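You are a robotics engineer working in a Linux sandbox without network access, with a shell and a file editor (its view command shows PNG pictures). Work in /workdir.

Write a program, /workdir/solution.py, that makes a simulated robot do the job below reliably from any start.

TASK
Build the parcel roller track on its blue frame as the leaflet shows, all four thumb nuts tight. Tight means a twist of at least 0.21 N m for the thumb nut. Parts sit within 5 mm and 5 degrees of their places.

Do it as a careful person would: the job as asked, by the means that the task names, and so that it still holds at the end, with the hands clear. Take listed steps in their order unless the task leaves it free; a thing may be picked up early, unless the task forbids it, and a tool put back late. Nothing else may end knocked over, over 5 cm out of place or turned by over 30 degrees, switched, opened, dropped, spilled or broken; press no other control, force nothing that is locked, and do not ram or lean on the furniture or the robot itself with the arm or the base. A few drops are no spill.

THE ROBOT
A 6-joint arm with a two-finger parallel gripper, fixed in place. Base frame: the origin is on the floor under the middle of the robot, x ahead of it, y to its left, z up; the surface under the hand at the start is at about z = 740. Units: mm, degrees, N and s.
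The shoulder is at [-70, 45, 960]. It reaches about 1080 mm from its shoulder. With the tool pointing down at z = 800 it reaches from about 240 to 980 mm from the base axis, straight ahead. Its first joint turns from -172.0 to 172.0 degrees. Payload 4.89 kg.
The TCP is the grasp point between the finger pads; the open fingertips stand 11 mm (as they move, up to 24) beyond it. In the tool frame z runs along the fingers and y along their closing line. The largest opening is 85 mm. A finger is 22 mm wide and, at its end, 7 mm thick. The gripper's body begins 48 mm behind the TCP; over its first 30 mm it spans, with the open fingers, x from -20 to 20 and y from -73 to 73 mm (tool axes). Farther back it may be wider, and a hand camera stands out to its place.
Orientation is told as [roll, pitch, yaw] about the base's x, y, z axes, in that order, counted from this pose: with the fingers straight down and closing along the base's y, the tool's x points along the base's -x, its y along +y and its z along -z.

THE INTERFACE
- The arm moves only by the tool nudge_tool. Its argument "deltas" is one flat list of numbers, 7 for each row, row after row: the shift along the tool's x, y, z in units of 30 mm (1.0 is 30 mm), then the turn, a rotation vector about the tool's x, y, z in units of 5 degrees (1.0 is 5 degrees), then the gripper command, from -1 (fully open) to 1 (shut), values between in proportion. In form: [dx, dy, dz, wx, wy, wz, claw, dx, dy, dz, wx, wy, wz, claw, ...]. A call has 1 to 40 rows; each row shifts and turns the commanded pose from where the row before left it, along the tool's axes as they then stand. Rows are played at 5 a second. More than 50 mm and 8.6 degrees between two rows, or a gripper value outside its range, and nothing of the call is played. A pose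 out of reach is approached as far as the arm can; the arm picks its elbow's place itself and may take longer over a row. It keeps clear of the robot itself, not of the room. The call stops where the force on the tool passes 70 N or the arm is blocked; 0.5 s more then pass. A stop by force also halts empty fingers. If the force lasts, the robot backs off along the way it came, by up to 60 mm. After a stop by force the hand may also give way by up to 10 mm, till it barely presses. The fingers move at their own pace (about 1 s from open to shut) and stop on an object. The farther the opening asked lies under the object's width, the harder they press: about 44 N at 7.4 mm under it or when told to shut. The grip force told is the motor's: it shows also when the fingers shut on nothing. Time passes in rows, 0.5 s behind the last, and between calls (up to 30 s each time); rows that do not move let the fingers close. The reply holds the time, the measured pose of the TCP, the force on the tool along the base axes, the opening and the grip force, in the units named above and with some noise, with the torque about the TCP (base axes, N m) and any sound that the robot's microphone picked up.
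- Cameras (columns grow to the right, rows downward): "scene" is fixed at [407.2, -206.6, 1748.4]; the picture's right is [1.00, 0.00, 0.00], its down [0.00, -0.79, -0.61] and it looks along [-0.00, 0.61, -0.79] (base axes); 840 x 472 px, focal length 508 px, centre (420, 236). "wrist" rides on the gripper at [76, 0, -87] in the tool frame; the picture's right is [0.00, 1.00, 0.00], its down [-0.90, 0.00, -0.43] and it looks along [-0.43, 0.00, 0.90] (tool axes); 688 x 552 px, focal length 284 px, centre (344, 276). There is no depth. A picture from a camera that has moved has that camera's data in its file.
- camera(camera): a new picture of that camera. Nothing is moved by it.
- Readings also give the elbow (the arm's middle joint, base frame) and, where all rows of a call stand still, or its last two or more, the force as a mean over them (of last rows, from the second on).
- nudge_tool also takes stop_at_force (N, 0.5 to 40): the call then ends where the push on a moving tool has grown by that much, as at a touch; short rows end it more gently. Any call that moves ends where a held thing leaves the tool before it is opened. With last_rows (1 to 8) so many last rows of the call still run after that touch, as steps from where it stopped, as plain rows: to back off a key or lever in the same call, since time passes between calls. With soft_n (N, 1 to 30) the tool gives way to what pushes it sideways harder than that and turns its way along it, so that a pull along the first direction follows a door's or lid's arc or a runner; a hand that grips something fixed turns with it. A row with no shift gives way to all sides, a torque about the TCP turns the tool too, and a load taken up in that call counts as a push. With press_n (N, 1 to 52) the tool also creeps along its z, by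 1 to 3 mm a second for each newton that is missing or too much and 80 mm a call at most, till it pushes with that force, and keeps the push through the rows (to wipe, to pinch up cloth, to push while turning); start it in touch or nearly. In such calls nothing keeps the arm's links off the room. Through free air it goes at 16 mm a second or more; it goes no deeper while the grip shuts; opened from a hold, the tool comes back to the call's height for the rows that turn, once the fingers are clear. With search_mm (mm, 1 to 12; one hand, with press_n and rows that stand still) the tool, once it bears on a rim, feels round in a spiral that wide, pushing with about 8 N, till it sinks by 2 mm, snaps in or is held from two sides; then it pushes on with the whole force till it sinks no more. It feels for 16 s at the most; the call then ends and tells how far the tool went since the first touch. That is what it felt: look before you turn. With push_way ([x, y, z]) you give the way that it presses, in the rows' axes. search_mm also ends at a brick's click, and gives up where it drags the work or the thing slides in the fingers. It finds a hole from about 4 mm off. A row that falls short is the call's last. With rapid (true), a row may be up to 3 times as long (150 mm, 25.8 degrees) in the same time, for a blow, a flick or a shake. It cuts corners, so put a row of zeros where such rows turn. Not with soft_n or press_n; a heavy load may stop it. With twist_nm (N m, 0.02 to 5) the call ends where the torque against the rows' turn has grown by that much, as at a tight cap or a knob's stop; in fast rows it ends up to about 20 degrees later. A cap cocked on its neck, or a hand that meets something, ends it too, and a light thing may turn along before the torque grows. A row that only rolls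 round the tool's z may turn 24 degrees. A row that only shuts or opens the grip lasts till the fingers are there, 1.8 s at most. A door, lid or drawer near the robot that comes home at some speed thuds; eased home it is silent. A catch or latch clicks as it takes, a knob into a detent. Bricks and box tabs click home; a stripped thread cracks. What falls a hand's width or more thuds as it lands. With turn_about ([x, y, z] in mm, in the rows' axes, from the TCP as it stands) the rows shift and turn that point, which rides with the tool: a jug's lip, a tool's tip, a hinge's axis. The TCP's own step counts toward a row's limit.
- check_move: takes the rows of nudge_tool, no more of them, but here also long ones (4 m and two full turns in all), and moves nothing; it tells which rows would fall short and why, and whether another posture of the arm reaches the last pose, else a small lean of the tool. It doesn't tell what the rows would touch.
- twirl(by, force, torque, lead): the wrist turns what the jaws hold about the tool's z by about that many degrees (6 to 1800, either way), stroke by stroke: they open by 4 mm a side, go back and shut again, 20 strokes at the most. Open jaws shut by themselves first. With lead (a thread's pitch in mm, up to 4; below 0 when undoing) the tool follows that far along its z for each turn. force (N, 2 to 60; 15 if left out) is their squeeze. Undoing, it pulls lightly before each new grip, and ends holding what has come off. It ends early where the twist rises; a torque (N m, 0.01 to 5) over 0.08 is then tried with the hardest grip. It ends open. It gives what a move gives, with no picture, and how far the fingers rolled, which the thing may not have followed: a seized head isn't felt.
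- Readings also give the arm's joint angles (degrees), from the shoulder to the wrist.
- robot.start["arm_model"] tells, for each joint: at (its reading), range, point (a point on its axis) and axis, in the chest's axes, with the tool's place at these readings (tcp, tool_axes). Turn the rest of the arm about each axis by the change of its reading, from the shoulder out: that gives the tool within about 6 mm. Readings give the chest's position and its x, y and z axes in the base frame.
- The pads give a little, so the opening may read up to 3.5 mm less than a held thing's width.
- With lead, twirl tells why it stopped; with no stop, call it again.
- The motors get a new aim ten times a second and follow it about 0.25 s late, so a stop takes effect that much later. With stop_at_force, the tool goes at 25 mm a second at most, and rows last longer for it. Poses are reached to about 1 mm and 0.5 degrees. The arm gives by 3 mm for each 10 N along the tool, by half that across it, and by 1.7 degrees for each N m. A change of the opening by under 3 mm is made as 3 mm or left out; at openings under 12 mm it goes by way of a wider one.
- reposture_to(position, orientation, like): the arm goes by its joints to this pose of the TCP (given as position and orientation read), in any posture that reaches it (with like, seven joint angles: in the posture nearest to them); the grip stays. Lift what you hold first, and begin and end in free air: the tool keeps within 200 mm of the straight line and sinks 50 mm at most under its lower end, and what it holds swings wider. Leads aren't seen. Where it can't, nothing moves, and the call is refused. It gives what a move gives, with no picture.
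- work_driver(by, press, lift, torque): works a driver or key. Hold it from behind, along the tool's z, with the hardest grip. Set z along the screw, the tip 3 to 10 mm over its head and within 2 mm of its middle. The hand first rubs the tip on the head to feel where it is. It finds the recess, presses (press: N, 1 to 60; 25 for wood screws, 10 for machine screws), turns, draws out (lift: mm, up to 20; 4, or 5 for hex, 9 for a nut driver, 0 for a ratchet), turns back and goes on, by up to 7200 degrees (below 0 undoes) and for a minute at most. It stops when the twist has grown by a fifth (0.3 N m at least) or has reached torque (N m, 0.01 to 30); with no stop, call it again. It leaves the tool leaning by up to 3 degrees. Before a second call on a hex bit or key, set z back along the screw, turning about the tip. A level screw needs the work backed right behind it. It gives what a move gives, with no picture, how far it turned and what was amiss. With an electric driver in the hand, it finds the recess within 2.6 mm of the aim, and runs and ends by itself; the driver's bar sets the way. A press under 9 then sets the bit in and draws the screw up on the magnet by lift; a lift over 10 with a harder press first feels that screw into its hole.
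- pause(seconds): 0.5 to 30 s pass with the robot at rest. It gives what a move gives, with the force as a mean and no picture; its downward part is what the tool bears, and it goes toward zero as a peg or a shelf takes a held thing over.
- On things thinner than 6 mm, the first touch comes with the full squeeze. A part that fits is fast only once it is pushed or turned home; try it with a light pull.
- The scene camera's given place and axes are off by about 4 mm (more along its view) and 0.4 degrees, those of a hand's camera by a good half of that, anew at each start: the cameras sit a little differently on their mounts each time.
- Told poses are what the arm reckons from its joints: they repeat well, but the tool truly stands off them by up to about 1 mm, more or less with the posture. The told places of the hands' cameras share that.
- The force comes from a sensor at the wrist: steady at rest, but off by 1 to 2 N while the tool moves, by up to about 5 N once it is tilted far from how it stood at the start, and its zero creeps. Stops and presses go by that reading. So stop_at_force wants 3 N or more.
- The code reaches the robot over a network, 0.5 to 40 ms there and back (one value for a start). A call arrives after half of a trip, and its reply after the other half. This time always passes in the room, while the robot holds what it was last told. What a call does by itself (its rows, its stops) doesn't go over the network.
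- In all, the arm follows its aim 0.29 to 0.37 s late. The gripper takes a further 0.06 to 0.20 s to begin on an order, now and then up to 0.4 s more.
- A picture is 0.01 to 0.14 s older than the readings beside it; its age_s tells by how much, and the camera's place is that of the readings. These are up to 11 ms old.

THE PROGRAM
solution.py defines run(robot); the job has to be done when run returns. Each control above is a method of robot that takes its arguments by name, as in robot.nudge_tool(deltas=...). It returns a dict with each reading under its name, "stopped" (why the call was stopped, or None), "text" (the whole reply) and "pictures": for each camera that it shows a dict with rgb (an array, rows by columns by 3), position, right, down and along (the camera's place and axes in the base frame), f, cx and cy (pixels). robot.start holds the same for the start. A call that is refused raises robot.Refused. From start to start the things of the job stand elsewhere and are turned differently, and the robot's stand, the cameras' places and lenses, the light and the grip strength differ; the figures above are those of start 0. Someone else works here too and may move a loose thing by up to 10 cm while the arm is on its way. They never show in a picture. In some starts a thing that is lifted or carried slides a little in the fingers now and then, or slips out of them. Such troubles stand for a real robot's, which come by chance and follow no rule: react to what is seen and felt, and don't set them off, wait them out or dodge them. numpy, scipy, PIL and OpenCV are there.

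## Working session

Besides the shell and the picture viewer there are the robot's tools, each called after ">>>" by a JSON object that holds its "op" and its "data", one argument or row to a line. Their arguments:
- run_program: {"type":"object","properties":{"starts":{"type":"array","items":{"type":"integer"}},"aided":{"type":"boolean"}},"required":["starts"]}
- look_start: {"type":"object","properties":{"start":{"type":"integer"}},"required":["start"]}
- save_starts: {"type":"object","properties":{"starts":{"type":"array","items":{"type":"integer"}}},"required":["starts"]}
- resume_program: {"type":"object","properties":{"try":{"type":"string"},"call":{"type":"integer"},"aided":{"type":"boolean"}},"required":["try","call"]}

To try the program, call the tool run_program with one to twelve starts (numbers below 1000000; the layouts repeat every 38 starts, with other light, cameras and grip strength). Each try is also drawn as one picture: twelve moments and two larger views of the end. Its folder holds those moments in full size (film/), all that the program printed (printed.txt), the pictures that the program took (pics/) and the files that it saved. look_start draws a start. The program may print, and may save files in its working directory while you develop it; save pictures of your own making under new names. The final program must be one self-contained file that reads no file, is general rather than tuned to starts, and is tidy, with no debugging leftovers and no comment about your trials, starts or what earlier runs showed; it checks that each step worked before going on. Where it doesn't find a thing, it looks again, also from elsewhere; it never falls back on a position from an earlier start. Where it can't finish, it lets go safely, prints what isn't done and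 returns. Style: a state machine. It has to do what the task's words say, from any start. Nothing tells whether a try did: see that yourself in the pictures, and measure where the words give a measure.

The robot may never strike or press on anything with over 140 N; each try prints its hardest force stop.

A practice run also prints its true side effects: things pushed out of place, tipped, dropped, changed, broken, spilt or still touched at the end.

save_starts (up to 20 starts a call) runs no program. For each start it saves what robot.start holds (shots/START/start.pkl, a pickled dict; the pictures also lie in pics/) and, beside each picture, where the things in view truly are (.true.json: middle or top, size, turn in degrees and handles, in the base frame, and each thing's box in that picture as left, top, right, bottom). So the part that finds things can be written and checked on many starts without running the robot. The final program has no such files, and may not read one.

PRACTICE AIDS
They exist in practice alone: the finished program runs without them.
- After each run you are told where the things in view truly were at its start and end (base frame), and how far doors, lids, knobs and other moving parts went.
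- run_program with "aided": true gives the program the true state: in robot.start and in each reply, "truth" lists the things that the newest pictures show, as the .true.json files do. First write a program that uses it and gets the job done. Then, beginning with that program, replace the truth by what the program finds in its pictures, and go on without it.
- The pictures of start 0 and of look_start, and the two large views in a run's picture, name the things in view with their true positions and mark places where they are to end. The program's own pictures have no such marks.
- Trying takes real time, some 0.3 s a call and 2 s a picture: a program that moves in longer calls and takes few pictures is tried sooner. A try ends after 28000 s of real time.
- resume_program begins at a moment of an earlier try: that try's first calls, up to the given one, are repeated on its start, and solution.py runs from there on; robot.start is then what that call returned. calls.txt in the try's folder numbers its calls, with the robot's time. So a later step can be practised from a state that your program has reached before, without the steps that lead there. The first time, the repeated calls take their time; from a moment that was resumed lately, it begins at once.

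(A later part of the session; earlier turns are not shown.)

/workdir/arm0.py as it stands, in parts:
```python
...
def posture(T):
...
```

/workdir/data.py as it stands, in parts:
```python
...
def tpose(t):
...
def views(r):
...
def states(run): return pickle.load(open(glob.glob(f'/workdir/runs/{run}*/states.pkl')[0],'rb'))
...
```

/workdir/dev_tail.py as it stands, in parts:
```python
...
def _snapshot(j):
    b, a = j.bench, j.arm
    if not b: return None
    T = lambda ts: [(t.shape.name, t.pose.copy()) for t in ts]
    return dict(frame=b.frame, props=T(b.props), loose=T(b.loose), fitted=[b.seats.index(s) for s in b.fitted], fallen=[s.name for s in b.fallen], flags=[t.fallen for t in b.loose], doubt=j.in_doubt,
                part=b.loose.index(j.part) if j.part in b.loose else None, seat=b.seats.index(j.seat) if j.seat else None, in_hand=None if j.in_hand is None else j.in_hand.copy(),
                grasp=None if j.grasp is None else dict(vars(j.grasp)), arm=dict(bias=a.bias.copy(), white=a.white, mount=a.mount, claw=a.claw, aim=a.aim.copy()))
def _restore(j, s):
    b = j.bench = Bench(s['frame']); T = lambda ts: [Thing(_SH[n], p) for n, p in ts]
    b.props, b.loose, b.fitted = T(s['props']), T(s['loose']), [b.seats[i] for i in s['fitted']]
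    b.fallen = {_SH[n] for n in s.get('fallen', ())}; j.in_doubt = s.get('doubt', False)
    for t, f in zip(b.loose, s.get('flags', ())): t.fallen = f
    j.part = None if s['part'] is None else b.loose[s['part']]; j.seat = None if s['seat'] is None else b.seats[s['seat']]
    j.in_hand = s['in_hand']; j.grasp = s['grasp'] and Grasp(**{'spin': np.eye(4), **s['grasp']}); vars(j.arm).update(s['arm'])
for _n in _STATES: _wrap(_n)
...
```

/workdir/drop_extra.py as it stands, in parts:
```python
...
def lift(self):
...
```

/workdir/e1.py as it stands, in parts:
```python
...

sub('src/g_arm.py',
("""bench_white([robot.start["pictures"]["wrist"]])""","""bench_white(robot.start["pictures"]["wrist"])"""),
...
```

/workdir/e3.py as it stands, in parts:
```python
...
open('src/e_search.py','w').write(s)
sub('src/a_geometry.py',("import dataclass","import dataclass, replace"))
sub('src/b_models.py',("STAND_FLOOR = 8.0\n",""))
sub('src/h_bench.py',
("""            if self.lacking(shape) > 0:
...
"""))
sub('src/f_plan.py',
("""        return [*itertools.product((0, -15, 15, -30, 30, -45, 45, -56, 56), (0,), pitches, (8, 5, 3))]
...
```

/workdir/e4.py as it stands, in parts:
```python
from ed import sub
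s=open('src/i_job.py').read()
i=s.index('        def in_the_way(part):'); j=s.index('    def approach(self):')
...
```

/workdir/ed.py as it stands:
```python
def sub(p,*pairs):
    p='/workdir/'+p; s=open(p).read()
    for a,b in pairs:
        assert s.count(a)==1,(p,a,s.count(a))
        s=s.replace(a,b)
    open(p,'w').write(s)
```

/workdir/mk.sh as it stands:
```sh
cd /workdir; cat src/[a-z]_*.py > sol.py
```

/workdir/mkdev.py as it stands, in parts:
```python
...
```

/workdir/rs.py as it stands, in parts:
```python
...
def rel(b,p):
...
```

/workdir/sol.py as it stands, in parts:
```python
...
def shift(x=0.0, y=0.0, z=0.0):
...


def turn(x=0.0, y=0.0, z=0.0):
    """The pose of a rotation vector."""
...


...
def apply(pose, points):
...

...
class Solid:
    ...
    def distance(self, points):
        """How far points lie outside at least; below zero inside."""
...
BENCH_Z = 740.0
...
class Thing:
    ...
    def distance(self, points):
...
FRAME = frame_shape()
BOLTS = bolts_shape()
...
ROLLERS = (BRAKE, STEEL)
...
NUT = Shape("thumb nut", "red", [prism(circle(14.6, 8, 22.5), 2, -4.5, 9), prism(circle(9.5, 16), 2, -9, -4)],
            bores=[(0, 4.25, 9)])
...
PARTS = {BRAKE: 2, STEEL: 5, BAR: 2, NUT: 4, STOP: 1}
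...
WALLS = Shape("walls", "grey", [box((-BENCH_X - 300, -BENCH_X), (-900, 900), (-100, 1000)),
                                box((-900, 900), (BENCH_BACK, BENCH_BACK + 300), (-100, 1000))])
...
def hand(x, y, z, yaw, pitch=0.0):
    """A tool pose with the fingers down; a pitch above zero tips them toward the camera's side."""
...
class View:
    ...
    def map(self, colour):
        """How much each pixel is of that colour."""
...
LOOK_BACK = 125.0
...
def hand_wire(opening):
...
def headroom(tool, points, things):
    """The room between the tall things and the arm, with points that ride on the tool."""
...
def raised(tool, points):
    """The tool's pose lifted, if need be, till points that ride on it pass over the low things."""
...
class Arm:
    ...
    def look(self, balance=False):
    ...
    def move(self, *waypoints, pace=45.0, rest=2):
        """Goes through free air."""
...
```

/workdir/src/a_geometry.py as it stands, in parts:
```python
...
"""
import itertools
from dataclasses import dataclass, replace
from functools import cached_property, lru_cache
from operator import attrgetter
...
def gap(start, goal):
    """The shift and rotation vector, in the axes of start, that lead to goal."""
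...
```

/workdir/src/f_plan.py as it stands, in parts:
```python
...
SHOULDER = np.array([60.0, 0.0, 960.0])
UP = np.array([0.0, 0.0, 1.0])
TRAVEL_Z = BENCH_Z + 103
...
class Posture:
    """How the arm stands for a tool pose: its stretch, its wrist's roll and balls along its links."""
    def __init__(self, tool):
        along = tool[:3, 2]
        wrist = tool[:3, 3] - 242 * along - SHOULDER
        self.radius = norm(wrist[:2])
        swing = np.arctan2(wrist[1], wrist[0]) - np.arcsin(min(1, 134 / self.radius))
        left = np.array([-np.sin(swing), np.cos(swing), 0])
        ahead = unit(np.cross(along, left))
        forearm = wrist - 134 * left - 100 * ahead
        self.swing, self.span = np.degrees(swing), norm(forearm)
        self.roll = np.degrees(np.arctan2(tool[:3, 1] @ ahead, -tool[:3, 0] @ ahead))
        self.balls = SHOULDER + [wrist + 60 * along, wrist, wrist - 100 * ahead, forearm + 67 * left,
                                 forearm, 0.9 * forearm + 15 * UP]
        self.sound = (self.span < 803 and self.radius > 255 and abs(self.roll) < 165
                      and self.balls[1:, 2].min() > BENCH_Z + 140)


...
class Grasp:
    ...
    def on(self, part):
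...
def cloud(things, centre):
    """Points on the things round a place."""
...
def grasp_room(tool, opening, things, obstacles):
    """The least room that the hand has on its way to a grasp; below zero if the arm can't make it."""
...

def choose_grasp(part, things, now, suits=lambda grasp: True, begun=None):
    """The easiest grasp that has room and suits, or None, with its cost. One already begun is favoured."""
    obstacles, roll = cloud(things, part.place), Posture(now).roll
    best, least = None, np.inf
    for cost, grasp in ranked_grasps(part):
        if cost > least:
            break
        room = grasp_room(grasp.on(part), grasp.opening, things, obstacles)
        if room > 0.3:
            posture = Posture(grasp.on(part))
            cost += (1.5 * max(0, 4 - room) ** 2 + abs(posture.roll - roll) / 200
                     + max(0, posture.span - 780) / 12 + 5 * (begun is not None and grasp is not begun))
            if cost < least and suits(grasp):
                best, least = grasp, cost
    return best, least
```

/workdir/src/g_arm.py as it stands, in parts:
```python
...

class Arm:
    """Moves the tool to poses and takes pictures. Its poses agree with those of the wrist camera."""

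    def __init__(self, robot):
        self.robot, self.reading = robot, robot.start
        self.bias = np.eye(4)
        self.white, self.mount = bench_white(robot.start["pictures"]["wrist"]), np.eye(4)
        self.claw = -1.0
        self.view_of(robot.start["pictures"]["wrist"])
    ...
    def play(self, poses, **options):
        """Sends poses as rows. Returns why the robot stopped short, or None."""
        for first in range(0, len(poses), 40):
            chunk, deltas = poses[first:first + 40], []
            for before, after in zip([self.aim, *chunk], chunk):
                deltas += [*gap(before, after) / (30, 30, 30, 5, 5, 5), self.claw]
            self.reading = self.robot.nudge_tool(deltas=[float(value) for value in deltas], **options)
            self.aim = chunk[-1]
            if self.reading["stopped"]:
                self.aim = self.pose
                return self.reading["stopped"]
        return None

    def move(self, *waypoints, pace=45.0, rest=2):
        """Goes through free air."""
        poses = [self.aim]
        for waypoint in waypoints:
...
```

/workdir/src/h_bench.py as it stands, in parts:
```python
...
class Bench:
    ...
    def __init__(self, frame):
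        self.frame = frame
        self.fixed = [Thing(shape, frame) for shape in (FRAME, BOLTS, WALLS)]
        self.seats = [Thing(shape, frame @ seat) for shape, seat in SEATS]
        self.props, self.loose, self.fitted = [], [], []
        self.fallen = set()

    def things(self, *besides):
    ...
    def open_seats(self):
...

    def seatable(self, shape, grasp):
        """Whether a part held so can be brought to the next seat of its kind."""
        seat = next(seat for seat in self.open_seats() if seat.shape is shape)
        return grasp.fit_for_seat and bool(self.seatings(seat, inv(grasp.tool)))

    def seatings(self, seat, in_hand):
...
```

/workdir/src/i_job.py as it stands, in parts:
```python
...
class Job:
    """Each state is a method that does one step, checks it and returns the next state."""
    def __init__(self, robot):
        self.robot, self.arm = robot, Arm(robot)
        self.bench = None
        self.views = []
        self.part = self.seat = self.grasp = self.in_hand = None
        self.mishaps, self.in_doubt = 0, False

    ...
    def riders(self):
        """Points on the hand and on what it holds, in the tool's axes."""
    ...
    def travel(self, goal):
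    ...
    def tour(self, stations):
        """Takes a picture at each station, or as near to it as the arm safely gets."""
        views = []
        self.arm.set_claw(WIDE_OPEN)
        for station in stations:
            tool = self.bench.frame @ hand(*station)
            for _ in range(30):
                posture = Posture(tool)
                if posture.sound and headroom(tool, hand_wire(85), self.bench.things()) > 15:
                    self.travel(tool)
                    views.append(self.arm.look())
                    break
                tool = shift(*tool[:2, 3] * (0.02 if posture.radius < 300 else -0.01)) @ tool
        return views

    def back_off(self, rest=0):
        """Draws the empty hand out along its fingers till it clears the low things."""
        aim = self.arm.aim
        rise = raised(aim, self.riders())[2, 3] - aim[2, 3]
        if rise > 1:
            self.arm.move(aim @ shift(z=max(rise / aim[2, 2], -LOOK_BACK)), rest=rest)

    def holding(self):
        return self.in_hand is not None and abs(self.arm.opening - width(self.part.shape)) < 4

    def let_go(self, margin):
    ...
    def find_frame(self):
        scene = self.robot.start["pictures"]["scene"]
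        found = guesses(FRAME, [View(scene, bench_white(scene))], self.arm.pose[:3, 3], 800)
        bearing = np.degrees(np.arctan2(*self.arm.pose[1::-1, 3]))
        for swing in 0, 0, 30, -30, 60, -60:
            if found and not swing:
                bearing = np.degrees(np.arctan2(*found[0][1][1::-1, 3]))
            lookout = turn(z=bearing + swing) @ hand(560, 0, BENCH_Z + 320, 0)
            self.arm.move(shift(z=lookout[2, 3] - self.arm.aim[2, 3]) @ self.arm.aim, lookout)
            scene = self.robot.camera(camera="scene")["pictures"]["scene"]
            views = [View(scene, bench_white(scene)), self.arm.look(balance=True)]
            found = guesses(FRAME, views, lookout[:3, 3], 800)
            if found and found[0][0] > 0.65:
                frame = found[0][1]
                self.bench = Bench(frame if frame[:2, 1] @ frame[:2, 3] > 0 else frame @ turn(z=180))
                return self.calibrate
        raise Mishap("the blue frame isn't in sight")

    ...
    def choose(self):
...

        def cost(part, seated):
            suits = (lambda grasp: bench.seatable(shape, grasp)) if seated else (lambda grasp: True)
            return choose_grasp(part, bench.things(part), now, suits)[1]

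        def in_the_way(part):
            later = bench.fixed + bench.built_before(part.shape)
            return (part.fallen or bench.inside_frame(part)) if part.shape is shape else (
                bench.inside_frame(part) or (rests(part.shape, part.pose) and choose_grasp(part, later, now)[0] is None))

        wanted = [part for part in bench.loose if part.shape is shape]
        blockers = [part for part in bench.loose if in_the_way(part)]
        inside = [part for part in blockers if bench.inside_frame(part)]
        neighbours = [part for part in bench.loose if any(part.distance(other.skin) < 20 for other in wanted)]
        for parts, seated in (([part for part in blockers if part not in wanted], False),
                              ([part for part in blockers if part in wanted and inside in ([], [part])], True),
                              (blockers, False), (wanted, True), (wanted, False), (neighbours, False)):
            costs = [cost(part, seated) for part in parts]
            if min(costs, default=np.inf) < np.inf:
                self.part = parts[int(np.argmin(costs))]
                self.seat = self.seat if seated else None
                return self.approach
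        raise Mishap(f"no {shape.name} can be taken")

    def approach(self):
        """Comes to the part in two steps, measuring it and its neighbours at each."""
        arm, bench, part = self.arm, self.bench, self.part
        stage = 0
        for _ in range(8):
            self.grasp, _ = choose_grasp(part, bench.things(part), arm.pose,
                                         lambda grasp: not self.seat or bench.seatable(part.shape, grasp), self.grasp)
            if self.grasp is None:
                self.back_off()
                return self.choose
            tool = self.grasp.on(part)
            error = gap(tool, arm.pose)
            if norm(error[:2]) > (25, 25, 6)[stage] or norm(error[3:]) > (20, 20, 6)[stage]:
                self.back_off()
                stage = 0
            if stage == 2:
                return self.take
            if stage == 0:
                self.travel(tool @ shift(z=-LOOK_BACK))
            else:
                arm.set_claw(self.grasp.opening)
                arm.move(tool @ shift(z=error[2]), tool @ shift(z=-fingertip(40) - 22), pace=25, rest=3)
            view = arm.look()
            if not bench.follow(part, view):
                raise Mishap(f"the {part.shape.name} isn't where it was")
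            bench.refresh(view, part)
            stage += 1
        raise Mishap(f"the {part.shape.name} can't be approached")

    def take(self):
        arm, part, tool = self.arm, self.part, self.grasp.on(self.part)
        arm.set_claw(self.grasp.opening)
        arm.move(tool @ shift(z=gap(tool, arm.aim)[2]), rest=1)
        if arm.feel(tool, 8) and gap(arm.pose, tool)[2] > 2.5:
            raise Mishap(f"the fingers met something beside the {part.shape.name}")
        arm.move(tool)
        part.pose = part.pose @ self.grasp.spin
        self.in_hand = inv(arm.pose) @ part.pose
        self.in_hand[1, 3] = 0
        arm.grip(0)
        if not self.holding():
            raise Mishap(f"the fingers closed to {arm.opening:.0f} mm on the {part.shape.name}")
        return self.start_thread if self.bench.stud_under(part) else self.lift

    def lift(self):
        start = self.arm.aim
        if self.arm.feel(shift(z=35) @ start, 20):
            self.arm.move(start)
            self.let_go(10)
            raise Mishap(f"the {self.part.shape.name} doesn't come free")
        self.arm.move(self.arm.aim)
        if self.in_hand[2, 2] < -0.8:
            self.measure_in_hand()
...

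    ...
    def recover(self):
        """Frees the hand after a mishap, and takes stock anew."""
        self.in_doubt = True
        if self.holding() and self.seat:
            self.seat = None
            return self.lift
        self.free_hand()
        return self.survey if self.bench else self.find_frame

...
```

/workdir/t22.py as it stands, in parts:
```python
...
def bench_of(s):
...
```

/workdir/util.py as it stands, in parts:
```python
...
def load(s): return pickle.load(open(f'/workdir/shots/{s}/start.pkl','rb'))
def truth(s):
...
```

```bash
cd /workdir; grep -l "out of reach" runs/*/log.txt; python3 - <<'EOF'
from ed import sub
sub('src/f_plan.py',
("""        self.sound = (self.span < 803 and self.radius > 255 and abs(self.roll) < 165
                      and self.balls[1:, 2].min() > BENCH_Z + 140)""",
"""        self.sound = (self.span < 803 and self.radius > 255 and abs(self.roll) < 165
                      and self.swing > POLE_SWING and self.balls[1:, 2].min() > BENCH_Z + 140)"""),
("""UP = np.array""","""POLE_SWING = -106.0
UP = np.array"""))
sub('src/g_arm.py',
('''class Arm:''','''class OutOfReach(Mishap):
    """The arm stopped short of a pose without touching anything."""


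class Arm:'''),
("""                return self.reading["stopped"]
        return None
""","""                return self.reading["stopped"]
            if "out of reach" in self.reading["text"]:
                self.aim = self.pose
                raise OutOfReach("the arm doesn't reach that far")
        return None
"""))
EOF
sh mk.sh; cat > t11.py <<'EOF'
from t6 import *
rough=pickle.load(open('rough.pkl','rb'))
def tilted(sh,p,t,others):
    if sh in ROLLERS and t['tilt']:
        c=[p@turn(y=s*t['tilt']) for s in(1,-1)]
        return max(c,key=lambda q:min(o.distance(Thing(sh,q).skin) for o in others))
    return p
def world(L):
    _,x,y,yaw=rough[L]; F=shift(x,y,740)@turn(z=yaw)
    T=truth(L); fixed=[Thing(FRAME,F),Thing(BOLTS,F),Thing(WALLS,F)]+[Thing(*tpose(t)) for t in T if tpose(t)[0] and tpose(t)[0] not in PARTS]
    loose=[Thing(tpose(t)[0],tilted(*tpose(t),t,fixed)) for t in T if tpose(t)[0] in PARTS]
    return F,fixed,loose
def one(L):
    F,fixed,loose=world(L); out=[]; t=time.time(); sw=[]
    for p in loose:
        o=[o for o in fixed+loose if o is not p]
        g,c=choose_grasp(p,o,F@hand(0,0,200,90))
        if g is not None: sw.append(Posture(g.on(p)).swing)
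        if g is None or c>6 or not g.fit_for_seat:
            out.append(f'     {p.shape.name} {apply(inv(F),p.place)[:2].round()} cost {c:.1f} '+('' if g is None else f'{g.fit_for_seat} off {g.tool[0,3]:.0f} tilt {np.degrees(np.arccos(-g.on(p)[2,2])):.0f} room {grasp_room(g.on(p),g.opening,o,cloud(o,p.place)):.1f} swing {sw[-1]:.0f}'))
    return f'{L} n{len(loose)} swings {min(sw):.0f}..{max(sw):.0f}'+''.join('\n'+o for o in out)
if __name__=='__main__':
    from multiprocessing import Pool
    print('\n'.join(Pool(4).map(one,range(38))))
EOF
nproc; OMP_NUM_THREADS=1 python3 t11.py
```

```text
runs/022_start8/log.txt
2
0 n14 swings -2..82
     guide bar [199. -23.] cost 44.6 False off -100 tilt 0 room 10.8 swing 15
     thumb nut [ 83. -68.] cost 27.3 False off 19 tilt 30 room 2.4 swing 31
1 n14 swings -48..45
     guide bar [186.  -9.] cost 58.5 False off -104 tilt 10 room 1.1 swing -19
2 n14 swings -62..45
     guide bar [207.  -7.] cost 24.1 True off -51 tilt 10 room 1.8 swing -23
3 n14 swings -4..81
     guide bar [208. -31.] cost 44.6 False off -100 tilt 0 room 11.7 swing 17
4 n14 swings -45..45
5 n14 swings -105..-19
     thumb nut [481. -81.] cost 1.2 False off 3 tilt 10 room 12.0 swing -105
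6 n14 swings 3..78
7 n14 swings -106..-26
     thumb nut [484. -68.] cost 6.9 False off 8 tilt 20 room 12.0 swing -106
8 n14 swings -105..-28
     thumb nut [ 428. -162.] cost 1.3 False off 3 tilt 10 room 12.0 swing -105
     thumb nut [ 339. -199.] cost 1.2 False off 3 tilt 10 room 12.0 swing -105
9 n14 swings -91..-14
10 n14 swings -15..75
     guide bar [291. -11.] cost 7.3 True off -22 tilt 10 room 2.8 swing 10
11 n14 swings -39..43
     guide bar [209. -35.] cost 44.5 False off -100 tilt 0 room 10.9 swing -22
12 n14 swings -52..37
     brake roller [-384.  267.] cost 9.0 True off -19 tilt 19 room 12.0 swing 21
     thumb nut [148. -12.] cost 3.3 False off 4 tilt 0 room 5.1 swing -16
13 n14 swings -6..78
14 n14 swings -6..79
15 n14 swings -36..46
16 n14 swings -57..22
17 n14 swings -13..79
     thumb nut [ 68. -55.] cost 1.1 False off 3 tilt 10 room 5.1 swing 27
18 n14 swings 1..79
19 n14 swings -106..-16
     guide bar [209. -40.] cost 8.4 True off -35 tilt 0 room 3.4 swing -85
     thumb nut [ 364. -176.] cost 1.4 False off 3 tilt 10 room 12.0 swing -106
     thumb nut [426. -97.] cost 1.1 False off 3 tilt 10 room 12.0 swing -105
20 n14 swings -10..84
21 n14 swings -106..-42
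     thumb nut [419. -81.] cost 1.1 False off 3 tilt 10 room 12.0 swing -105
     thumb nut [343. 210.] cost 1.2 False off -3 tilt 10 room 12.0 swing -88
     thumb nut [ 472. -185.] cost 12.4 False off 11 tilt 30 room 12.0 swing -106
22 n14 swings -14..80
23 n14 swings 12..82
     steel roller [-302.  206.] cost 9.4 True off 12 tilt 27 room 12.0 swing 69
24 n14 swings 1..80
     steel roller [-301.  293.] cost 6.8 True off -15 tilt 16 room 12.0 swing 60
     thumb nut [ 116. -110.] cost 18.2 False off 4 tilt 0 room 1.1 swing 28
25 n13 swings 1..80
26 n14 swings -18..80
     guide bar [204. -14.] cost 45.7 False off -104 tilt 10 room 5.0 swing 7
27 n14 swings -91..-13
     steel roller [-309.  275.] cost 15.5 True off -25 tilt 31 room 12.0 swing -31
28 n14 swings -7..76
29 n14 swings -53..40
     thumb nut [ 88. -63.] cost 4.2 False off 7 tilt 10 room 3.6 swing -11
30 n14 swings 2..76
31 n14 swings -32..43
32 n14 swings -9..82
33 n14 swings -41..43
     brake roller [-378.  276.] cost 14.2 False off 0 tilt 30 room 12.0 swing 26
     thumb nut [126. -62.] cost 4.0 False off 7 tilt 10 room 3.9 swing -3
34 n14 swings -40..34
     thumb nut [146. -19.] cost 3.4 False off 4 tilt 0 room 5.1 swing -17
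35 n14 swings -92..-13
     thumb nut [ 13. -55.] cost 1.2 False off 3 tilt 10 room 3.8 swing -56
36 n14 swings -3..74
     thumb nut [384. 257.] cost 1.2 False off -3 tilt 10 room 11.6 swing 14
37 n14 swings -42..45
     steel roller [-353.  239.] cost 11.8 True off -34 tilt 19 room 12.0 swing 27
```

```bash
cd /workdir; cat slips.py; python3 slips.py 014 015 016 017 2>&1 | cut -c1-220 | head -50
```

```text
# where slipped parts were, and where the next survey found things
import sys,glob,re
from t22 import *
for d in sorted(sum((glob.glob(f'/workdir/runs/{a}*/log.txt') for a in sys.argv[1:]),[])):
    run=d.split('/')[-2]; L=open(d).read().split('\n'); S=pickle.load(open(d.replace('log.txt','states.pkl'),'rb'))
    heads=[i for i,l in enumerate(L) if l.startswith('[')]
    for k,((n,nm,s),i,j) in enumerate(zip(S,heads,heads[1:]+[len(L)])):
        if any(l.startswith(nm) and ('left the tool' in l or 'not in the fingers' in l) for l in L[i:j]) and k+3<len(S):
            r=S[k+1][2]; F=inv(r['frame']); at=F@r['arm']['aim']@r['in_hand']; name=r['loose'][r['part']][0]
            nxt=next((e[2] for e in S[k+1:] if e[1]=='choose'),None)
            if nxt is None: continue
            new=[F@p for a,p in nxt['loose'] if a==name and not any(norm((p-q)[:3,3])<3 and b==name for t,(b,q) in enumerate(r['loose']) if t!=r['part'])]
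            print(run,f'#{n}',nm,name,'at',at[:3,3].round(),round(heading(at)),'->',[(p[:3,3].round().tolist(),round(heading(p)),p[2,:3].round(2).tolist()) for p in new])
016_start103 #51 park thumb nut at [ 20. 140.  35.] 111 -> [([20.0, 141.0, 10.0], 145, [0.0, -0.0, 1.0])]
016_start103 #123 lift steel roller at [-325. -128.   59.] -180 -> [([-325.0, -129.0, 24.0], 180, [0.0, -0.0, 1.0])]
016_start103 #563 lift guide bar at [-160.  181.   47.] 0 -> [([-161.0, 182.0, 11.0], -180, [0.0, -0.0, 1.0])]
016_start103 #832 lift guide bar at [-140.  200.   47.] 180 -> [([-139.0, 201.0, 11.0], 180, [0.0, -0.0, 1.0])]
016_start77 #230 lift thumb nut at [-115.   88.  119.] 60 -> []
017_start115 #69 lift brake roller at [-255. -195.   37.] -180 -> [([-255.0, -194.0, 15.0], -179, [0.0, -0.14, 0.99])]
017_start126 #110 carry steel roller at [-260.  -68.  119.] 141 -> [([-310.0, -90.0, 33.0], 160, [-0.2, -0.0, 0.98])]
017_start126 #185 carry steel roller at [-238.   78.  118.] 147 -> [([-312.0, 111.0, 32.0], 166, [-0.19, -0.01, 0.98])]
017_start126 #300 carry guide bar at [167. -39. 114.] 136 -> [([254.0, -19.0, 10.0], 106, [0.0, 0.0, 1.0])]
017_start138 #155 lift steel roller at [-290.  290.   41.] 50 -> [([-351.0, 340.0, 14.0], 50, [0.0, -0.0, 1.0])]
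017_start147 #127 lift steel roller at [ -0. 141.  50.] 0 -> [([0.0, 146.0, 15.0], 1, [-0.0, 0.0, 1.0])]
017_start147 #263 carry guide bar at [281.  26. 114.] 101 -> []
```

```bash
cd /workdir; python3 - <<'EOF'
from ed import sub
sub('src/a_geometry.py',("import itertools\n","import itertools\nfrom contextlib import suppress\n"))
sub('src/f_plan.py',
('''def choose_grasp(part, things, now, suits=lambda grasp: True, begun=None):
    """The easiest grasp that has room and suits, or None, with its cost. One already begun is favoured."""''',
'''def choose_grasp(part, things, now, surcharge=lambda grasp: 0):
    """The easiest grasp that has room, or None, with its cost."""'''),
('''            cost += (1.5 * max(0, 4 - room) ** 2 + abs(posture.roll - roll) / 200
                     + max(0, posture.span - 780) / 12 + 5 * (begun is not None and grasp is not begun))
            if cost < least and suits(grasp):
''','''            cost += 1.5 * max(0, 4 - room) ** 2 + abs(posture.roll - roll) / 200 + max(0, posture.span - 780) / 12
            if cost < least and (cost := cost + surcharge(grasp)) < least:
'''))
sub('src/h_bench.py',
("""        self.fallen = set()
""","""        self.fallen, self.failed_holds = set(), []
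"""),
('''    def seatable(self, shape, grasp):
        """Whether a part held so can be brought to the next seat of its kind."""
        seat = next(seat for seat in self.open_seats() if seat.shape is shape)
        return grasp.fit_for_seat and bool(self.seatings(seat, inv(grasp.tool)))
''','''    def grasp_for(self, part, seat, now, begun=None):
        """The best grasp that brings a part to a seat (or anywhere, without one), with its cost.

        A grasp already begun is favoured, and those like one that failed are shunned.
        """
        def surcharge(grasp):
            if seat and not (grasp.fit_for_seat and self.seatings(seat, inv(grasp.tool))):
                return np.inf
            offsets = [inv(failed) @ grasp.on(part) for failed in self.failed_holds]
            failures = sum(norm(offset[:3, 3]) < 20 and abs(offset.diagonal()).min() > 0.99 for offset in offsets)
            return 6 * failures + 5 * (begun is not None and grasp is not begun)

        return choose_grasp(part, self.things(part), now, surcharge)
'''))
sub('src/i_job.py',
("""        self.part = self.seat = self.grasp = self.in_hand = None
""","""        self.part = self.seat = self.grasp = self.hold = self.in_hand = None
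"""),
("""                    self.travel(tool)
                    views.append(self.arm.look())
                    break
                tool = shift(*tool[:2, 3] * (0.02 if posture.radius < 300 else -0.01)) @ tool
""","""                    with suppress(OutOfReach):
                        self.travel(tool)
                    views.append(self.arm.look())
                    break
                if posture.swing > POLE_SWING:
                    tool = shift(*tool[:2, 3] * (0.02 if posture.radius < 300 else -0.01)) @ tool
                else:
                    tool = turn(z=1.5) @ tool
"""),
("for swing in 0, 0, 30, -30, 60, -60:","for swing in 0, 0, 15, -30:"),
("""        def cost(part, seated):
            suits = (lambda grasp: bench.seatable(shape, grasp)) if seated else (lambda grasp: True)
            return choose_grasp(part, bench.things(part), now, suits)[1]

""",""),
("""        for parts, seated in (([part for part in blockers if part not in wanted], False),
                              ([part for part in blockers if part in wanted and inside in ([], [part])], True),
                              (blockers, False), (wanted, True), (wanted, False), (neighbours, False)):
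            costs = [cost(part, seated) for part in parts]
            if min(costs, default=np.inf) < np.inf:
                self.part = parts[int(np.argmin(costs))]
                self.seat = self.seat if seated else None
""","""        for parts, seat in (([part for part in blockers if part not in wanted], None),
                            ([part for part in blockers if part in wanted and inside in ([], [part])], self.seat),
                            (blockers, None), (wanted, self.seat), (wanted, None), (neighbours, None)):
            costs = [bench.grasp_for(part, seat, now)[1] for part in parts]
            if min(costs, default=np.inf) < np.inf:
                self.part, self.seat = parts[int(np.argmin(costs))], seat
"""),
("""            self.grasp, _ = choose_grasp(part, bench.things(part), arm.pose,
                                         lambda grasp: not self.seat or bench.seatable(part.shape, grasp), self.grasp)
""","""            self.grasp, _ = bench.grasp_for(part, self.seat, arm.pose, self.grasp)
"""),
("""            tool = self.grasp.on(part)
            error = gap(tool, arm.pose)
""","""            self.hold = tool = self.grasp.on(part)
            error = gap(tool, arm.pose)
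"""),
("arm, part, tool = self.arm, self.part, self.grasp.on(self.part)","arm, part, tool = self.arm, self.part, self.hold"),
("""        self.arm.move(self.arm.aim)
        if self.in_hand[2, 2] < -0.8:""","""        self.hold = None
        self.arm.move(self.arm.aim)
        if self.in_hand[2, 2] < -0.8:"""),
("""        self.in_doubt = True
        if self.holding() and self.seat:""","""        self.in_doubt = True
        if self.hold is not None:
            self.bench.failed_holds.append(self.hold)
            self.hold = None
        if self.holding() and self.seat:"""),
)
EOF
grep -n "seatable" src/*; sed -i "s/j.in_hand = s\['in_hand'\];/j.in_hand = s['in_hand']; j.hold = s.get('hold');/; s/grasp=None if j.grasp is None else dict(vars(j.grasp)),/grasp=None if j.grasp is None else dict(vars(j.grasp)), hold=j.hold,/" dev_tail.py
(echo "_MOST = 0"; cat drop_extra.py; cat <<'EOF'
# toss every nut from a tilted hand first
_ch = Job.choose
def choose(self):
    b, a = self.bench, self.arm
    if not hasattr(self, 'tossed'):
        self.tossed = True
        for k, self.part in enumerate([p for p in b.loose if p.shape is NUT]):
            self.seat = self.grasp = None
            st = self.approach()
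            st(); self.lift()
            spot = [(300, -120), (380, -40), (300, 60), (400, 160)][k]
            tool = b.frame @ hand(*spot, 75, 90, [60, -62, 70, -50][k])
            self.travel(shift(z=80) @ b.frame @ hand(*spot, 75, 90)); a.move(shift(z=60) @ tool, shift(z=[0, -10, 20, 30][k]) @ tool); self.let_go(20); a.move(shift(z=100) @ tool, shift(z=100) @ b.frame @ hand(*spot, 75, 90))
        b.fallen.add(NUT); return self.survey
    return self.finish if len(b.fitted) >= 13 else _ch(self)
Job.choose = choose
EOF
) > toss_extra.py; cp toss_extra.py dev_extra.py; grep -n "choose" runs/019_start10/log.txt | sed -n 8,16p; python3 mkdev.py 019_start10 377
```

```text
129:[321s #193 pic69 cpu59] choose steel roller [-92.  -1.  58.]
146:[373s #228 pic83 cpu81] choose steel roller [-339.   37.   58.]
165:[444s #248 pic89 cpu111] choose steel roller [-46.  -0.  56.]
184:[472s #268 pic95 cpu113] choose steel roller [47.  1. 57.]
203:[502s #288 pic101 cpu115] choose steel roller [92. -1. 57.]
220:[555s #323 pic115 cpu137] choose guide bar [245.   6.  45.]
227:[614s #350 pic128 cpu139] choose guide bar [14. 84. 56.]
234:[655s #377 pic141 cpu141] choose guide bar [14. 84. 56.]
['approach', 'calibrate', 'carry', 'check', 'choose', 'find_frame', 'finish', 'lift', 'park', 'recover', 'set_in', 'start_thread', 'survey', 'take', 'tighten'] (377, 'approach')
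```

```bash
cd /workdir; python3 mkdev.py 013_start8 208 choose
```

```text
['approach', 'calibrate', 'carry', 'check', 'choose', 'find_frame', 'finish', 'lift', 'park', 'recover', 'set_in', 'start_thread', 'survey', 'take', 'tighten'] (208, 'choose')
```

>>> {"op": "resume_program", "data": {
  "try": "013_start8",
  "call": 208
}}

```text
start 8: the program ran to its end; ended at 364 s after 35 calls; force stops 0; side effects: none; picture: runs/026_start8/film.png
truly, at the start (base frame, mm): steel roller middle [802.0, -379.0, 754.0], turned 121.0 degrees; steel roller middle [462.0, -91.0, 754.0], turned 138.0 degrees; steel roller middle [622.0, -198.0, 763.0], turned -45.0 degrees; brake roller middle [690.0, -266.0, 763.0], turned -45.0 degrees; steel roller middle [472.0, -379.0, 759.0], turned 110.0 degrees; steel roller middle [656.0, -232.0, 763.0], turned -45.0 degrees; brake roller middle [521.0, -97.0, 763.0], turned -45.0 degrees; guide bar middle [247.0, -591.0, 750.0], turned 127.0 degrees; guide bar middle [187.0, -633.0, 750.0], turned -45.0 degrees; end stop middle [167.0, -725.0, 790.0], turned -107.0 degrees; thumb nut middle [-17.0, -628.0, 749.0], turned 124.0 degrees; thumb nut middle [231.0, -817.0, 749.0], turned -169.0 degrees; thumb nut middle [53.0, -654.0, 749.0], turned 162.0 degrees; thumb nut middle [19.0, -539.0, 749.0], turned 98.0 degrees; leaflet middle [600.0, -677.0, 873.0], turned -124.0 degrees
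truly, at the end (base frame, mm): steel roller middle [497.0, -337.0, 775.0], turned 45.0 degrees; steel roller middle [334.0, -500.0, 775.0], turned 45.0 degrees; steel roller middle [464.0, -370.0, 775.0], turned -135.0 degrees; brake roller middle [400.0, -435.0, 775.0], turned -135.0 degrees; steel roller middle [367.0, -467.0, 775.0], turned 45.0 degrees; steel roller middle [433.0, -402.0, 775.0], turned -135.0 degrees; brake roller middle [302.0, -532.0, 775.0], turned -135.0 degrees; guide bar middle [338.0, -373.0, 795.0], turned -135.0 degrees; guide bar middle [462.0, -498.0, 795.0], turned 45.0 degrees; end stop middle [167.0, -726.0, 790.0], turned -107.0 degrees; thumb nut middle [-17.0, -628.0, 749.0], turned 124.0 degrees; thumb nut middle [231.0, -817.0, 749.0], turned -169.0 degrees; thumb nut middle [76.0, -501.0, 753.0], turned -136.0 degrees; thumb nut middle [109.0, -682.0, 753.0], turned 117.0 degrees; slotted block middle [167.0, -726.0, 755.0], turned -107.0 degrees
choose: the arm doesn't reach that far
recover: the arm doesn't reach that far
recover: the arm doesn't reach that far
recover: the arm doesn't reach that far
Not fitted: thumb nut, thumb nut, thumb nut, thumb nut, end stop
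finish: the arm doesn't reach that far
END sim 364s real 40s cpu 2 calls 243 pics 6
```

```bash
cd /workdir; cut -c1-260 runs/026_start8/log.txt | tail -32
```

```text
[313s #213 pic2 cpu1] take thumb nut [399. -90.  10.]
      #215 nudge_tool {'stop_at_force': 8} rows=9 z=768.5 F=[-0.2, -0.2, 0.1] T=[0.03, -0.03, 0.0] w=39.3 
      feel touch=False left=0.5 before [-0.47  0.04  0.36  0.14  0.09 -0.15] after [ 0.52 -0.06 -0.54  0.17  0.12 -0.19]
[319s #217 pic2 cpu1] lift thumb nut [399. -90.  10.]
      #218 nudge_tool {'stop_at_force': 20} rows=8 z=803.4 F=[-0.5, -0.2, -1.0] T=[0.04, -0.06, -0.02] w=26.7 
      feel touch=False left=0.3 before [ 0.42 -0.04 -0.51  0.14  0.09 -0.15] after [-0.18 -0.1  -0.31  0.14  0.09 -0.15]
      pic3 in hand True [-0.12  0.04 -0.09 -0.   -0.02 -0.  ] agree 1.00/40 w=26.7 F=[-0.3, -0.2, -0.9]
[335s #224 pic3 cpu1] approach thumb nut [ 343. -196.   10.]
      follow thumb nut True [-0.17  0.34  0.   -0.    0.    0.43] agree 1.00/62
      follow thumb nut False [-0.  0.  0. -0.  0.  0.] agree 0.00/62
      follow thumb nut True [-0.04  0.41  0.   -0.    0.    0.64] agree 0.97/62
[339s #228 pic5 cpu2] take thumb nut [ 342. -197.   10.]
      #230 nudge_tool {'stop_at_force': 8} rows=9 z=767.2 F=[-1.1, -0.7, 0.3] T=[0.1, -0.15, -0.02] w=38.7 
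      feel touch=False left=-0.8 before [ 0.01  0.2   0.    0.05 -0.19  0.18] after [ 0.21  0.28  0.9   0.06 -0.24  0.23]
[345s #232 pic5 cpu2] lift thumb nut [ 342. -197.   10.]
      #233 nudge_tool {'stop_at_force': 20} rows=8 z=802.3 F=[-1.2, -0.8, -0.6] T=[0.12, -0.16, -0.06] w=26.7 
      feel touch=False left=-0.6 before [-0.13 -0.1   0.28  0.12  0.11 -0.21] after [ 0.26 -0.07  0.65  0.12  0.11 -0.21]
      pic6 in hand True [-0.38  0.01 -0.23  0.   -0.05 -0.  ] agree 0.97/40 w=26.7 F=[-1.1, -0.6, -0.5]
choose: the arm doesn't reach that far
[353s #237 pic6 cpu2] recover thumb nut [ 342. -197.   45.]
      #238 nudge_tool {'stop_at_force': 5} rows=23 z=772.5 F=[0.5, 0.7, -0.9] T=[-0.18, 0.11, -0.08] w=26.7 stopped in row 23: touch
      feel touch=True left=5.3 before [ 0.  0.  0. -0. -0. -0.] after [-3.75 -0.27 -3.74 -0.    0.2   0.  ]
recover: the arm doesn't reach that far
[361s #240 pic6 cpu2] recover thumb nut [ 342. -197.   45.]
recover: the arm doesn't reach that far
[362s #241 pic6 cpu2] recover thumb nut [ 342. -197.   45.]
recover: the arm doesn't reach that far
[363s #242 pic6 cpu2] recover thumb nut [ 342. -197.   45.]
[363s #242 pic6 cpu2] finish thumb nut [ 342. -197.   45.]
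Not fitted: thumb nut, thumb nut, thumb nut, thumb nut, end stop
finish: the arm doesn't reach that far
END sim 364s real 40s cpu 2 calls 243 pics 6
```

```bash
cd /workdir; python3 - <<'EOF'
from ed import sub
sub('src/i_job.py',
("""        if rise > 1:
            self.arm.move(aim @ shift(z=max(rise / aim[2, 2], -LOOK_BACK)), rest=rest)
""","""        if rise > 1:
            try:
                self.arm.move(aim @ shift(z=max(rise / aim[2, 2], -LOOK_BACK)), rest=rest)
            except OutOfReach:
                self.arm.move(turn(z=4) @ raised(self.arm.aim, self.riders()), pace=15)
"""))
sub('toss_extra.py',("[(300, -120), (380, -40), (300, 60), (400, 160)][k]","[(-280, -130), (-300, 200), (300, 60), (260, -120)][k]"),
("tool = b.frame @ hand(*spot, 75, 90, [60, -62, 70, -50][k])","tool = b.frame @ hand(*spot, 75, 90, [-60, -62, 70, 50][k])"))
EOF
python3 - <<'EOF'
from rs import *
b=bench_of([e for e in states('013_start8') if e[0]==208][-1][2])
for spot,p in zip([(-280, -130), (-300, 200), (300, 60), (260, -120)],[-60,-62,70,50]):
    t=b.frame@hand(*spot,75,90,p); P=Posture(t); print(P.swing,P.span,P.radius,P.sound,headroom(t,hand_wire(27),b.things()))
print([ (t.shape.name,rel(b,t.pose)) for t in b.props+b.loose])
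EOF
```

```text
-26.292984183560925 239.31085514266704 296.5873707180351 False 217.0
-34.80635850575654 532.3667017212671 581.8024070639856 False 72.28875554438781
-77.20682691649847 863.6441306884753 912.4592347083554 False -4.73094010833654
-84.24179196609221 613.720432462377 695.277969135852 True 216.4179279638309
[('leaflet', '[ 47. 220.   2.] h11 up[-0.  0.  1.]'), ('cradle', '[-325.  -10.    1.] h-90 up[-0. -0.  1.]'), ('slotted block', '[369.  40.   1.] h-62 up[-0. -0.  1.]'), ('end stop', '[369.  40.  49.] h-62 up[-0. -0.  1.]'), ('thumb nut', '[400. -90.  10.] h141 up[ 0. -0.  1.]'), ('thumb nut', '[ 343. -196.   10.] h119 up[0. 0. 1.]'), ('thumb nut', '[389. 151.   9.] h123 up[0. 0. 1.]'), ('thumb nut', '[ 431. -159.   10.] h147 up[ 0. -0.  1.]')]
```

```bash
cd /workdir; (echo "_MOST = 0"; cat drop_extra.py; cat <<'EOF'
# toss every nut from a tilted hand first
_ch = Job.choose
def choose(self):
    b, a = self.bench, self.arm
    if not hasattr(self, 'tossed'):
        self.tossed = True
        for k, self.part in enumerate([p for p in b.loose if p.shape is NUT]):
            self.seat = self.grasp = None
            if k < 2:
                b.grasp_for = lambda part, seat, now, begun=None: choose_grasp(part, b.things(part), now, lambda g: 0 if abs(np.degrees(np.arcsin(g.tool[0, 2]))) > 44 and (begun is None or g is begun) else 500)
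            st = self.approach()
            vars(b).pop('grasp_for', None)
            st(); self.lift()
            spot = [(-330, 170), (260, -130), (270, 90), (390, -90)][k]
            sign = np.sign(self.in_hand[0, 2]) if k < 2 else 1
            options = [b.frame @ hand(*spot, 60, yaw, s * 65) for yaw in range(0, 360, 15) for s in (1, -1)]
            options = [t for t in options if Posture(t).sound and Posture(shift(z=90) @ t).sound and headroom(t, hand_wire(27), b.things()) > 25 and (k >= 2 or (t @ self.in_hand)[2, 2] < 0)]
            tool = min(options, key=lambda t: abs(Posture(t).span - 600) + abs(Posture(t).roll))
            print('toss', (tool @ self.in_hand)[2, 2])
            self.travel(shift(z=90) @ tool); a.move(shift(z=[0, 20, 0, 20][k]) @ tool); self.let_go(20); a.move(shift(z=100) @ tool)
        b.fallen.add(NUT); return self.survey
    return self.finish if len(b.fitted) >= 13 else _ch(self)
Job.choose = choose
EOF
) > toss_extra.py; cp toss_extra.py dev_extra.py; python3 mkdev.py 013_start8 208 choose
```

```text
['approach', 'calibrate', 'carry', 'check', 'choose', 'find_frame', 'finish', 'lift', 'park', 'recover', 'set_in', 'start_thread', 'survey', 'take', 'tighten'] (208, 'choose')
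```

>>> {"op": "resume_program", "data": {
  "try": "013_start8",
  "call": 208
}}

```text
start 8: the program ran to its end; ended at 326 s after 12 calls; force stops 0; side effects: track nut2 is still touched; picture: runs/027_start8/film.png
truly, at the start (base frame, mm): steel roller middle [802.0, -379.0, 754.0], turned 121.0 degrees; steel roller middle [462.0, -91.0, 754.0], turned 138.0 degrees; steel roller middle [622.0, -198.0, 763.0], turned -45.0 degrees; brake roller middle [690.0, -266.0, 763.0], turned -45.0 degrees; steel roller middle [472.0, -379.0, 759.0], turned 110.0 degrees; steel roller middle [656.0, -232.0, 763.0], turned -45.0 degrees; brake roller middle [521.0, -97.0, 763.0], turned -45.0 degrees; guide bar middle [247.0, -591.0, 750.0], turned 127.0 degrees; guide bar middle [187.0, -633.0, 750.0], turned -45.0 degrees; end stop middle [167.0, -725.0, 790.0], turned -107.0 degrees; thumb nut middle [-17.0, -628.0, 749.0], turned 124.0 degrees; thumb nut middle [231.0, -817.0, 749.0], turned -169.0 degrees; thumb nut middle [53.0, -654.0, 749.0], turned 162.0 degrees; thumb nut middle [19.0, -539.0, 749.0], turned 98.0 degrees; leaflet middle [600.0, -677.0, 873.0], turned -124.0 degrees
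truly, at the end (base frame, mm): steel roller middle [497.0, -337.0, 775.0], turned 45.0 degrees; steel roller middle [464.0, -370.0, 775.0], turned -135.0 degrees; brake roller middle [400.0, -435.0, 775.0], turned -135.0 degrees; steel roller middle [367.0, -467.0, 775.0], turned 45.0 degrees; steel roller middle [433.0, -402.0, 775.0], turned -135.0 degrees; guide bar middle [338.0, -373.0, 795.0], turned -135.0 degrees; guide bar middle [462.0, -498.0, 795.0], turned 45.0 degrees; end stop middle [167.0, -725.0, 790.0], turned -107.0 degrees; thumb nut middle [-17.0, -628.0, 749.0], turned 124.0 degrees; thumb nut middle [231.0, -817.0, 749.0], turned -169.0 degrees; thumb nut middle [54.0, -654.0, 784.0], turned 162.0 degrees; thumb nut middle [19.0, -539.0, 749.0], turned 98.0 degrees; slotted block middle [167.0, -725.0, 755.0], turned -107.0 degrees; red tape gun middle [-185.0, -1011.0, 769.0], turned -35.0 degrees
Traceback (most recent call last):
ValueError: min() iterable argument is empty
END sim 326s real 15s cpu 4 calls 220 pics 3
```

```bash
cd /workdir; sed -i 's/> 44 and/> 29 and/; s/s \* 65)/s * (75 if k < 2 else 65))/; s/hand(\*spot, 60, yaw/hand(*spot, 85 if k < 2 else 60, yaw/' toss_extra.py; cp toss_extra.py dev_extra.py; python3 mkdev.py 013_start8 208 choose
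```

```text
['approach', 'calibrate', 'carry', 'check', 'choose', 'find_frame', 'finish', 'lift', 'park', 'recover', 'set_in', 'start_thread', 'survey', 'take', 'tighten'] (208, 'choose')
```

>>> {"op": "resume_program", "data": {
  "try": "013_start8",
  "call": 208
}}

```text
start 8: the program ran to its end; ended at 324 s after 12 calls; force stops 0; side effects: track nut2 is still touched; picture: runs/028_start8/film.png
truly, at the start (base frame, mm): steel roller middle [802.0, -379.0, 754.0], turned 121.0 degrees; steel roller middle [462.0, -91.0, 754.0], turned 138.0 degrees; steel roller middle [622.0, -198.0, 763.0], turned -45.0 degrees; brake roller middle [690.0, -266.0, 763.0], turned -45.0 degrees; steel roller middle [472.0, -379.0, 759.0], turned 110.0 degrees; steel roller middle [656.0, -232.0, 763.0], turned -45.0 degrees; brake roller middle [521.0, -97.0, 763.0], turned -45.0 degrees; guide bar middle [247.0, -591.0, 750.0], turned 127.0 degrees; guide bar middle [187.0, -633.0, 750.0], turned -45.0 degrees; end stop middle [167.0, -725.0, 790.0], turned -107.0 degrees; thumb nut middle [-17.0, -628.0, 749.0], turned 124.0 degrees; thumb nut middle [231.0, -817.0, 749.0], turned -169.0 degrees; thumb nut middle [53.0, -654.0, 749.0], turned 162.0 degrees; thumb nut middle [19.0, -539.0, 749.0], turned 98.0 degrees; leaflet middle [600.0, -677.0, 873.0], turned -124.0 degrees
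truly, at the end (base frame, mm): steel roller middle [497.0, -337.0, 775.0], turned 45.0 degrees; steel roller middle [334.0, -500.0, 775.0], turned 45.0 degrees; steel roller middle [464.0, -370.0, 775.0], turned -135.0 degrees; steel roller middle [367.0, -467.0, 775.0], turned 45.0 degrees; brake roller middle [302.0, -532.0, 775.0], turned -135.0 degrees; guide bar middle [338.0, -373.0, 795.0], turned -135.0 degrees; guide bar middle [462.0, -498.0, 795.0], turned 45.0 degrees; end stop middle [167.0, -725.0, 790.0], turned -107.0 degrees; thumb nut middle [-17.0, -628.0, 749.0], turned 124.0 degrees; thumb nut middle [231.0, -817.0, 749.0], turned -169.0 degrees; thumb nut middle [54.0, -654.0, 784.0], turned 162.0 degrees; thumb nut middle [19.0, -539.0, 749.0], turned 98.0 degrees; slotted block middle [167.0, -725.0, 755.0], turned -107.0 degrees; red tape gun middle [-185.0, -1011.0, 769.0], turned -35.0 degrees
Traceback (most recent call last):
ValueError: min() iterable argument is empty
END sim 324s real 13s cpu 3 calls 220 pics 3
```

```bash
cd /workdir; python3 - <<'EOF'
from rs import *
b=bench_of([e for e in states('013_start8') if e[0]==208][-1][2])
for spot in [(-330, 170), (260, -130), (270, 90), (390, -90),(-280,-140),(-200,160)]:
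  for tilt,z in (75,85),(65,60):
    o=[]
    for yaw in range(0,360,15):
      for s in 1,-1:
        t=b.frame@hand(*spot,z,yaw,s*tilt); P=Posture(t)
        if P.sound and Posture(shift(z=90)@t).sound and headroom(t,hand_wire(27),b.things())>25: o.append((yaw,s))
    print(spot,tilt,o)
s=states('028_start8')[-1][2]; print(s['in_hand'].round(2))
EOF
```

```text
(-330, 170) 75 []
(-330, 170) 65 []
(260, -130) 75 [(15, 1), (30, 1), (45, 1), (60, 1), (75, 1), (90, 1), (105, 1), (120, 1), (135, 1), (150, 1), (285, -1), (300, -1), (315, -1), (330, -1)]
(260, -130) 65 [(15, 1), (30, 1), (45, 1), (60, 1), (75, 1), (90, 1), (105, 1), (120, 1), (135, 1), (150, 1), (270, -1), (285, -1), (300, -1), (315, -1), (330, -1)]
(270, 90) 75 [(135, -1), (150, -1), (165, -1), (315, 1), (330, 1), (345, 1)]
(270, 90) 65 [(0, 1), (120, -1), (135, -1), (150, 1), (150, -1), (165, -1), (180, -1), (300, 1), (315, 1), (330, 1), (330, -1), (345, 1)]
(390, -90) 75 [(90, 1), (105, 1), (120, 1), (135, 1), (285, -1), (300, -1), (315, -1)]
(390, -90) 65 [(75, 1), (90, 1), (105, 1), (120, 1), (135, 1), (270, -1), (285, -1), (300, -1), (315, -1)]
(-280, -140) 75 [(0, 1), (15, 1), (30, 1), (30, -1), (45, 1), (60, 1), (75, 1), (90, 1), (105, 1), (120, 1), (135, 1), (150, 1), (165, -1), (180, -1), (195, -1), (210, 1), (210, -1), (345, 1)]
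(-280, -140) 65 [(0, 1), (15, 1), (30, 1), (30, -1), (45, 1), (60, 1), (75, 1), (90, 1), (105, 1), (120, 1), (135, 1), (150, 1), (165, -1), (180, -1), (195, -1), (210, 1), (210, -1), (225, -1), (330, -1), (345, 1)]
(-200, 160) 75 [(0, -1), (165, 1), (180, 1), (345, -1)]
(-200, 160) 65 []
[[-0.87  0.   -0.5  -0.64]
 [ 0.    1.    0.    0.  ]
 [ 0.5   0.   -0.87 23.58]
 [ 0.    0.    0.    1.  ]]
```

```bash
cd /workdir; sed -i 's/\[(-330, 170), (260, -130), (270, 90), (390, -90)\]/[(-280, -150), (260, -130), (270, 90), (390, -60)]/' toss_extra.py; cp toss_extra.py dev_extra.py; python3 mkdev.py 013_start8 208 choose
```

```text
['approach', 'calibrate', 'carry', 'check', 'choose', 'find_frame', 'finish', 'lift', 'park', 'recover', 'set_in', 'start_thread', 'survey', 'take', 'tighten'] (208, 'choose')
```

>>> {"op": "resume_program", "data": {
  "try": "013_start8",
  "call": 208
}}

```text
start 8: the program did not end by itself; ended at 33591 s after 24359 calls; force stops 0; side effects: none; picture: runs/029_start8/film.png
truly, at the start (base frame, mm): steel roller middle [802.0, -379.0, 754.0], turned 121.0 degrees; steel roller middle [462.0, -91.0, 754.0], turned 138.0 degrees; steel roller middle [622.0, -198.0, 763.0], turned -45.0 degrees; brake roller middle [690.0, -266.0, 763.0], turned -45.0 degrees; steel roller middle [472.0, -379.0, 759.0], turned 110.0 degrees; steel roller middle [656.0, -232.0, 763.0], turned -45.0 degrees; brake roller middle [521.0, -97.0, 763.0], turned -45.0 degrees; guide bar middle [247.0, -591.0, 750.0], turned 127.0 degrees; guide bar middle [187.0, -633.0, 750.0], turned -45.0 degrees; end stop middle [167.0, -725.0, 790.0], turned -107.0 degrees; thumb nut middle [-17.0, -628.0, 749.0], turned 124.0 degrees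; thumb nut middle [231.0, -817.0, 749.0], turned -169.0 degrees; thumb nut middle [53.0, -654.0, 749.0], turned 162.0 degrees; thumb nut middle [19.0, -539.0, 749.0], turned 98.0 degrees; leaflet middle [600.0, -677.0, 873.0], turned -124.0 degrees
truly, at the end (base frame, mm): steel roller middle [497.0, -337.0, 775.0], turned 45.0 degrees; steel roller middle [334.0, -500.0, 775.0], turned 45.0 degrees; steel roller middle [464.0, -370.0, 775.0], turned -135.0 degrees; brake roller middle [400.0, -435.0, 775.0], turned -135.0 degrees; steel roller middle [367.0, -467.0, 775.0], turned 45.0 degrees; steel roller middle [433.0, -402.0, 775.0], turned -135.0 degrees; brake roller middle [302.0, -532.0, 775.0], turned -135.0 degrees; guide bar middle [338.0, -373.0, 795.0], turned -135.0 degrees; guide bar middle [462.0, -498.0, 795.0], turned 45.0 degrees; end stop middle [167.0, -725.0, 790.0], turned -107.0 degrees; thumb nut middle [66.0, -726.0, 753.0], turned 13.0 degrees; thumb nut middle [315.0, -718.0, 753.0], turned 101.0 degrees; thumb nut middle [543.0, -416.0, 821.0], turned 37.0 degrees; thumb nut middle [-25.0, -690.0, 749.0], turned -17.0 degrees; slotted block middle [166.0, -725.0, 755.0], turned -107.0 degrees; red tape gun middle [-185.0, -1011.0, 769.0], turned -35.0 degrees
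```

```bash
cd /workdir; ls runs/029_start8; ls runs/029_start8/pics | wc -l; du -sh runs/029_start8; df -h /workdir | tail -1; cat runs/029_start8/printed.txt | head; awk '{print $4}' runs/029_start8/calls.txt | sed -n '208,700p' | cut -c1 | tr -d '\n' | fold -w 200
```

```text
calls.txt
film
film.png
pics
printed.txt
solution.py
9168
2.1G	runs/029_start8
/dev/vda        252G  6.6G   75G   9% /
ncncncnnnnnncnnnnncncnnnnnncnnnnncncnnnnnncnnnnncncnnnnnncnnnnncncncncncncncncncncncncncnnnnnncnnnnnncncnnnnnnnnnnnnncncncncncncncncncncncncncnnnnnnnnnnnncncnnnnnncncncnnnnnnnncncnnnnnncnnnnnncncnnnnn
ncnnnnnncncnnnnnncnnnnnncncnnnnnncnnnnnncncnnnnnncnnnnnncncnnnnnncnnnnnncncnnnnnncnnnnnncncnnnnnncnnnnnncncnnnnnncnnnnnncncnnnnnncnnnnnncncnnnnnncnnnnnncncnnnnnncnnnnnncncnnnnnncnnnnnncncnnnnnncnnnnnn
cncnnnnnncnnnnnncncnnnnnncnnnnnncncnnnnnncnnnnnncncnnnnnncnnnnnncncnnnnnncnnnnnncncnnnnnncnnn
```

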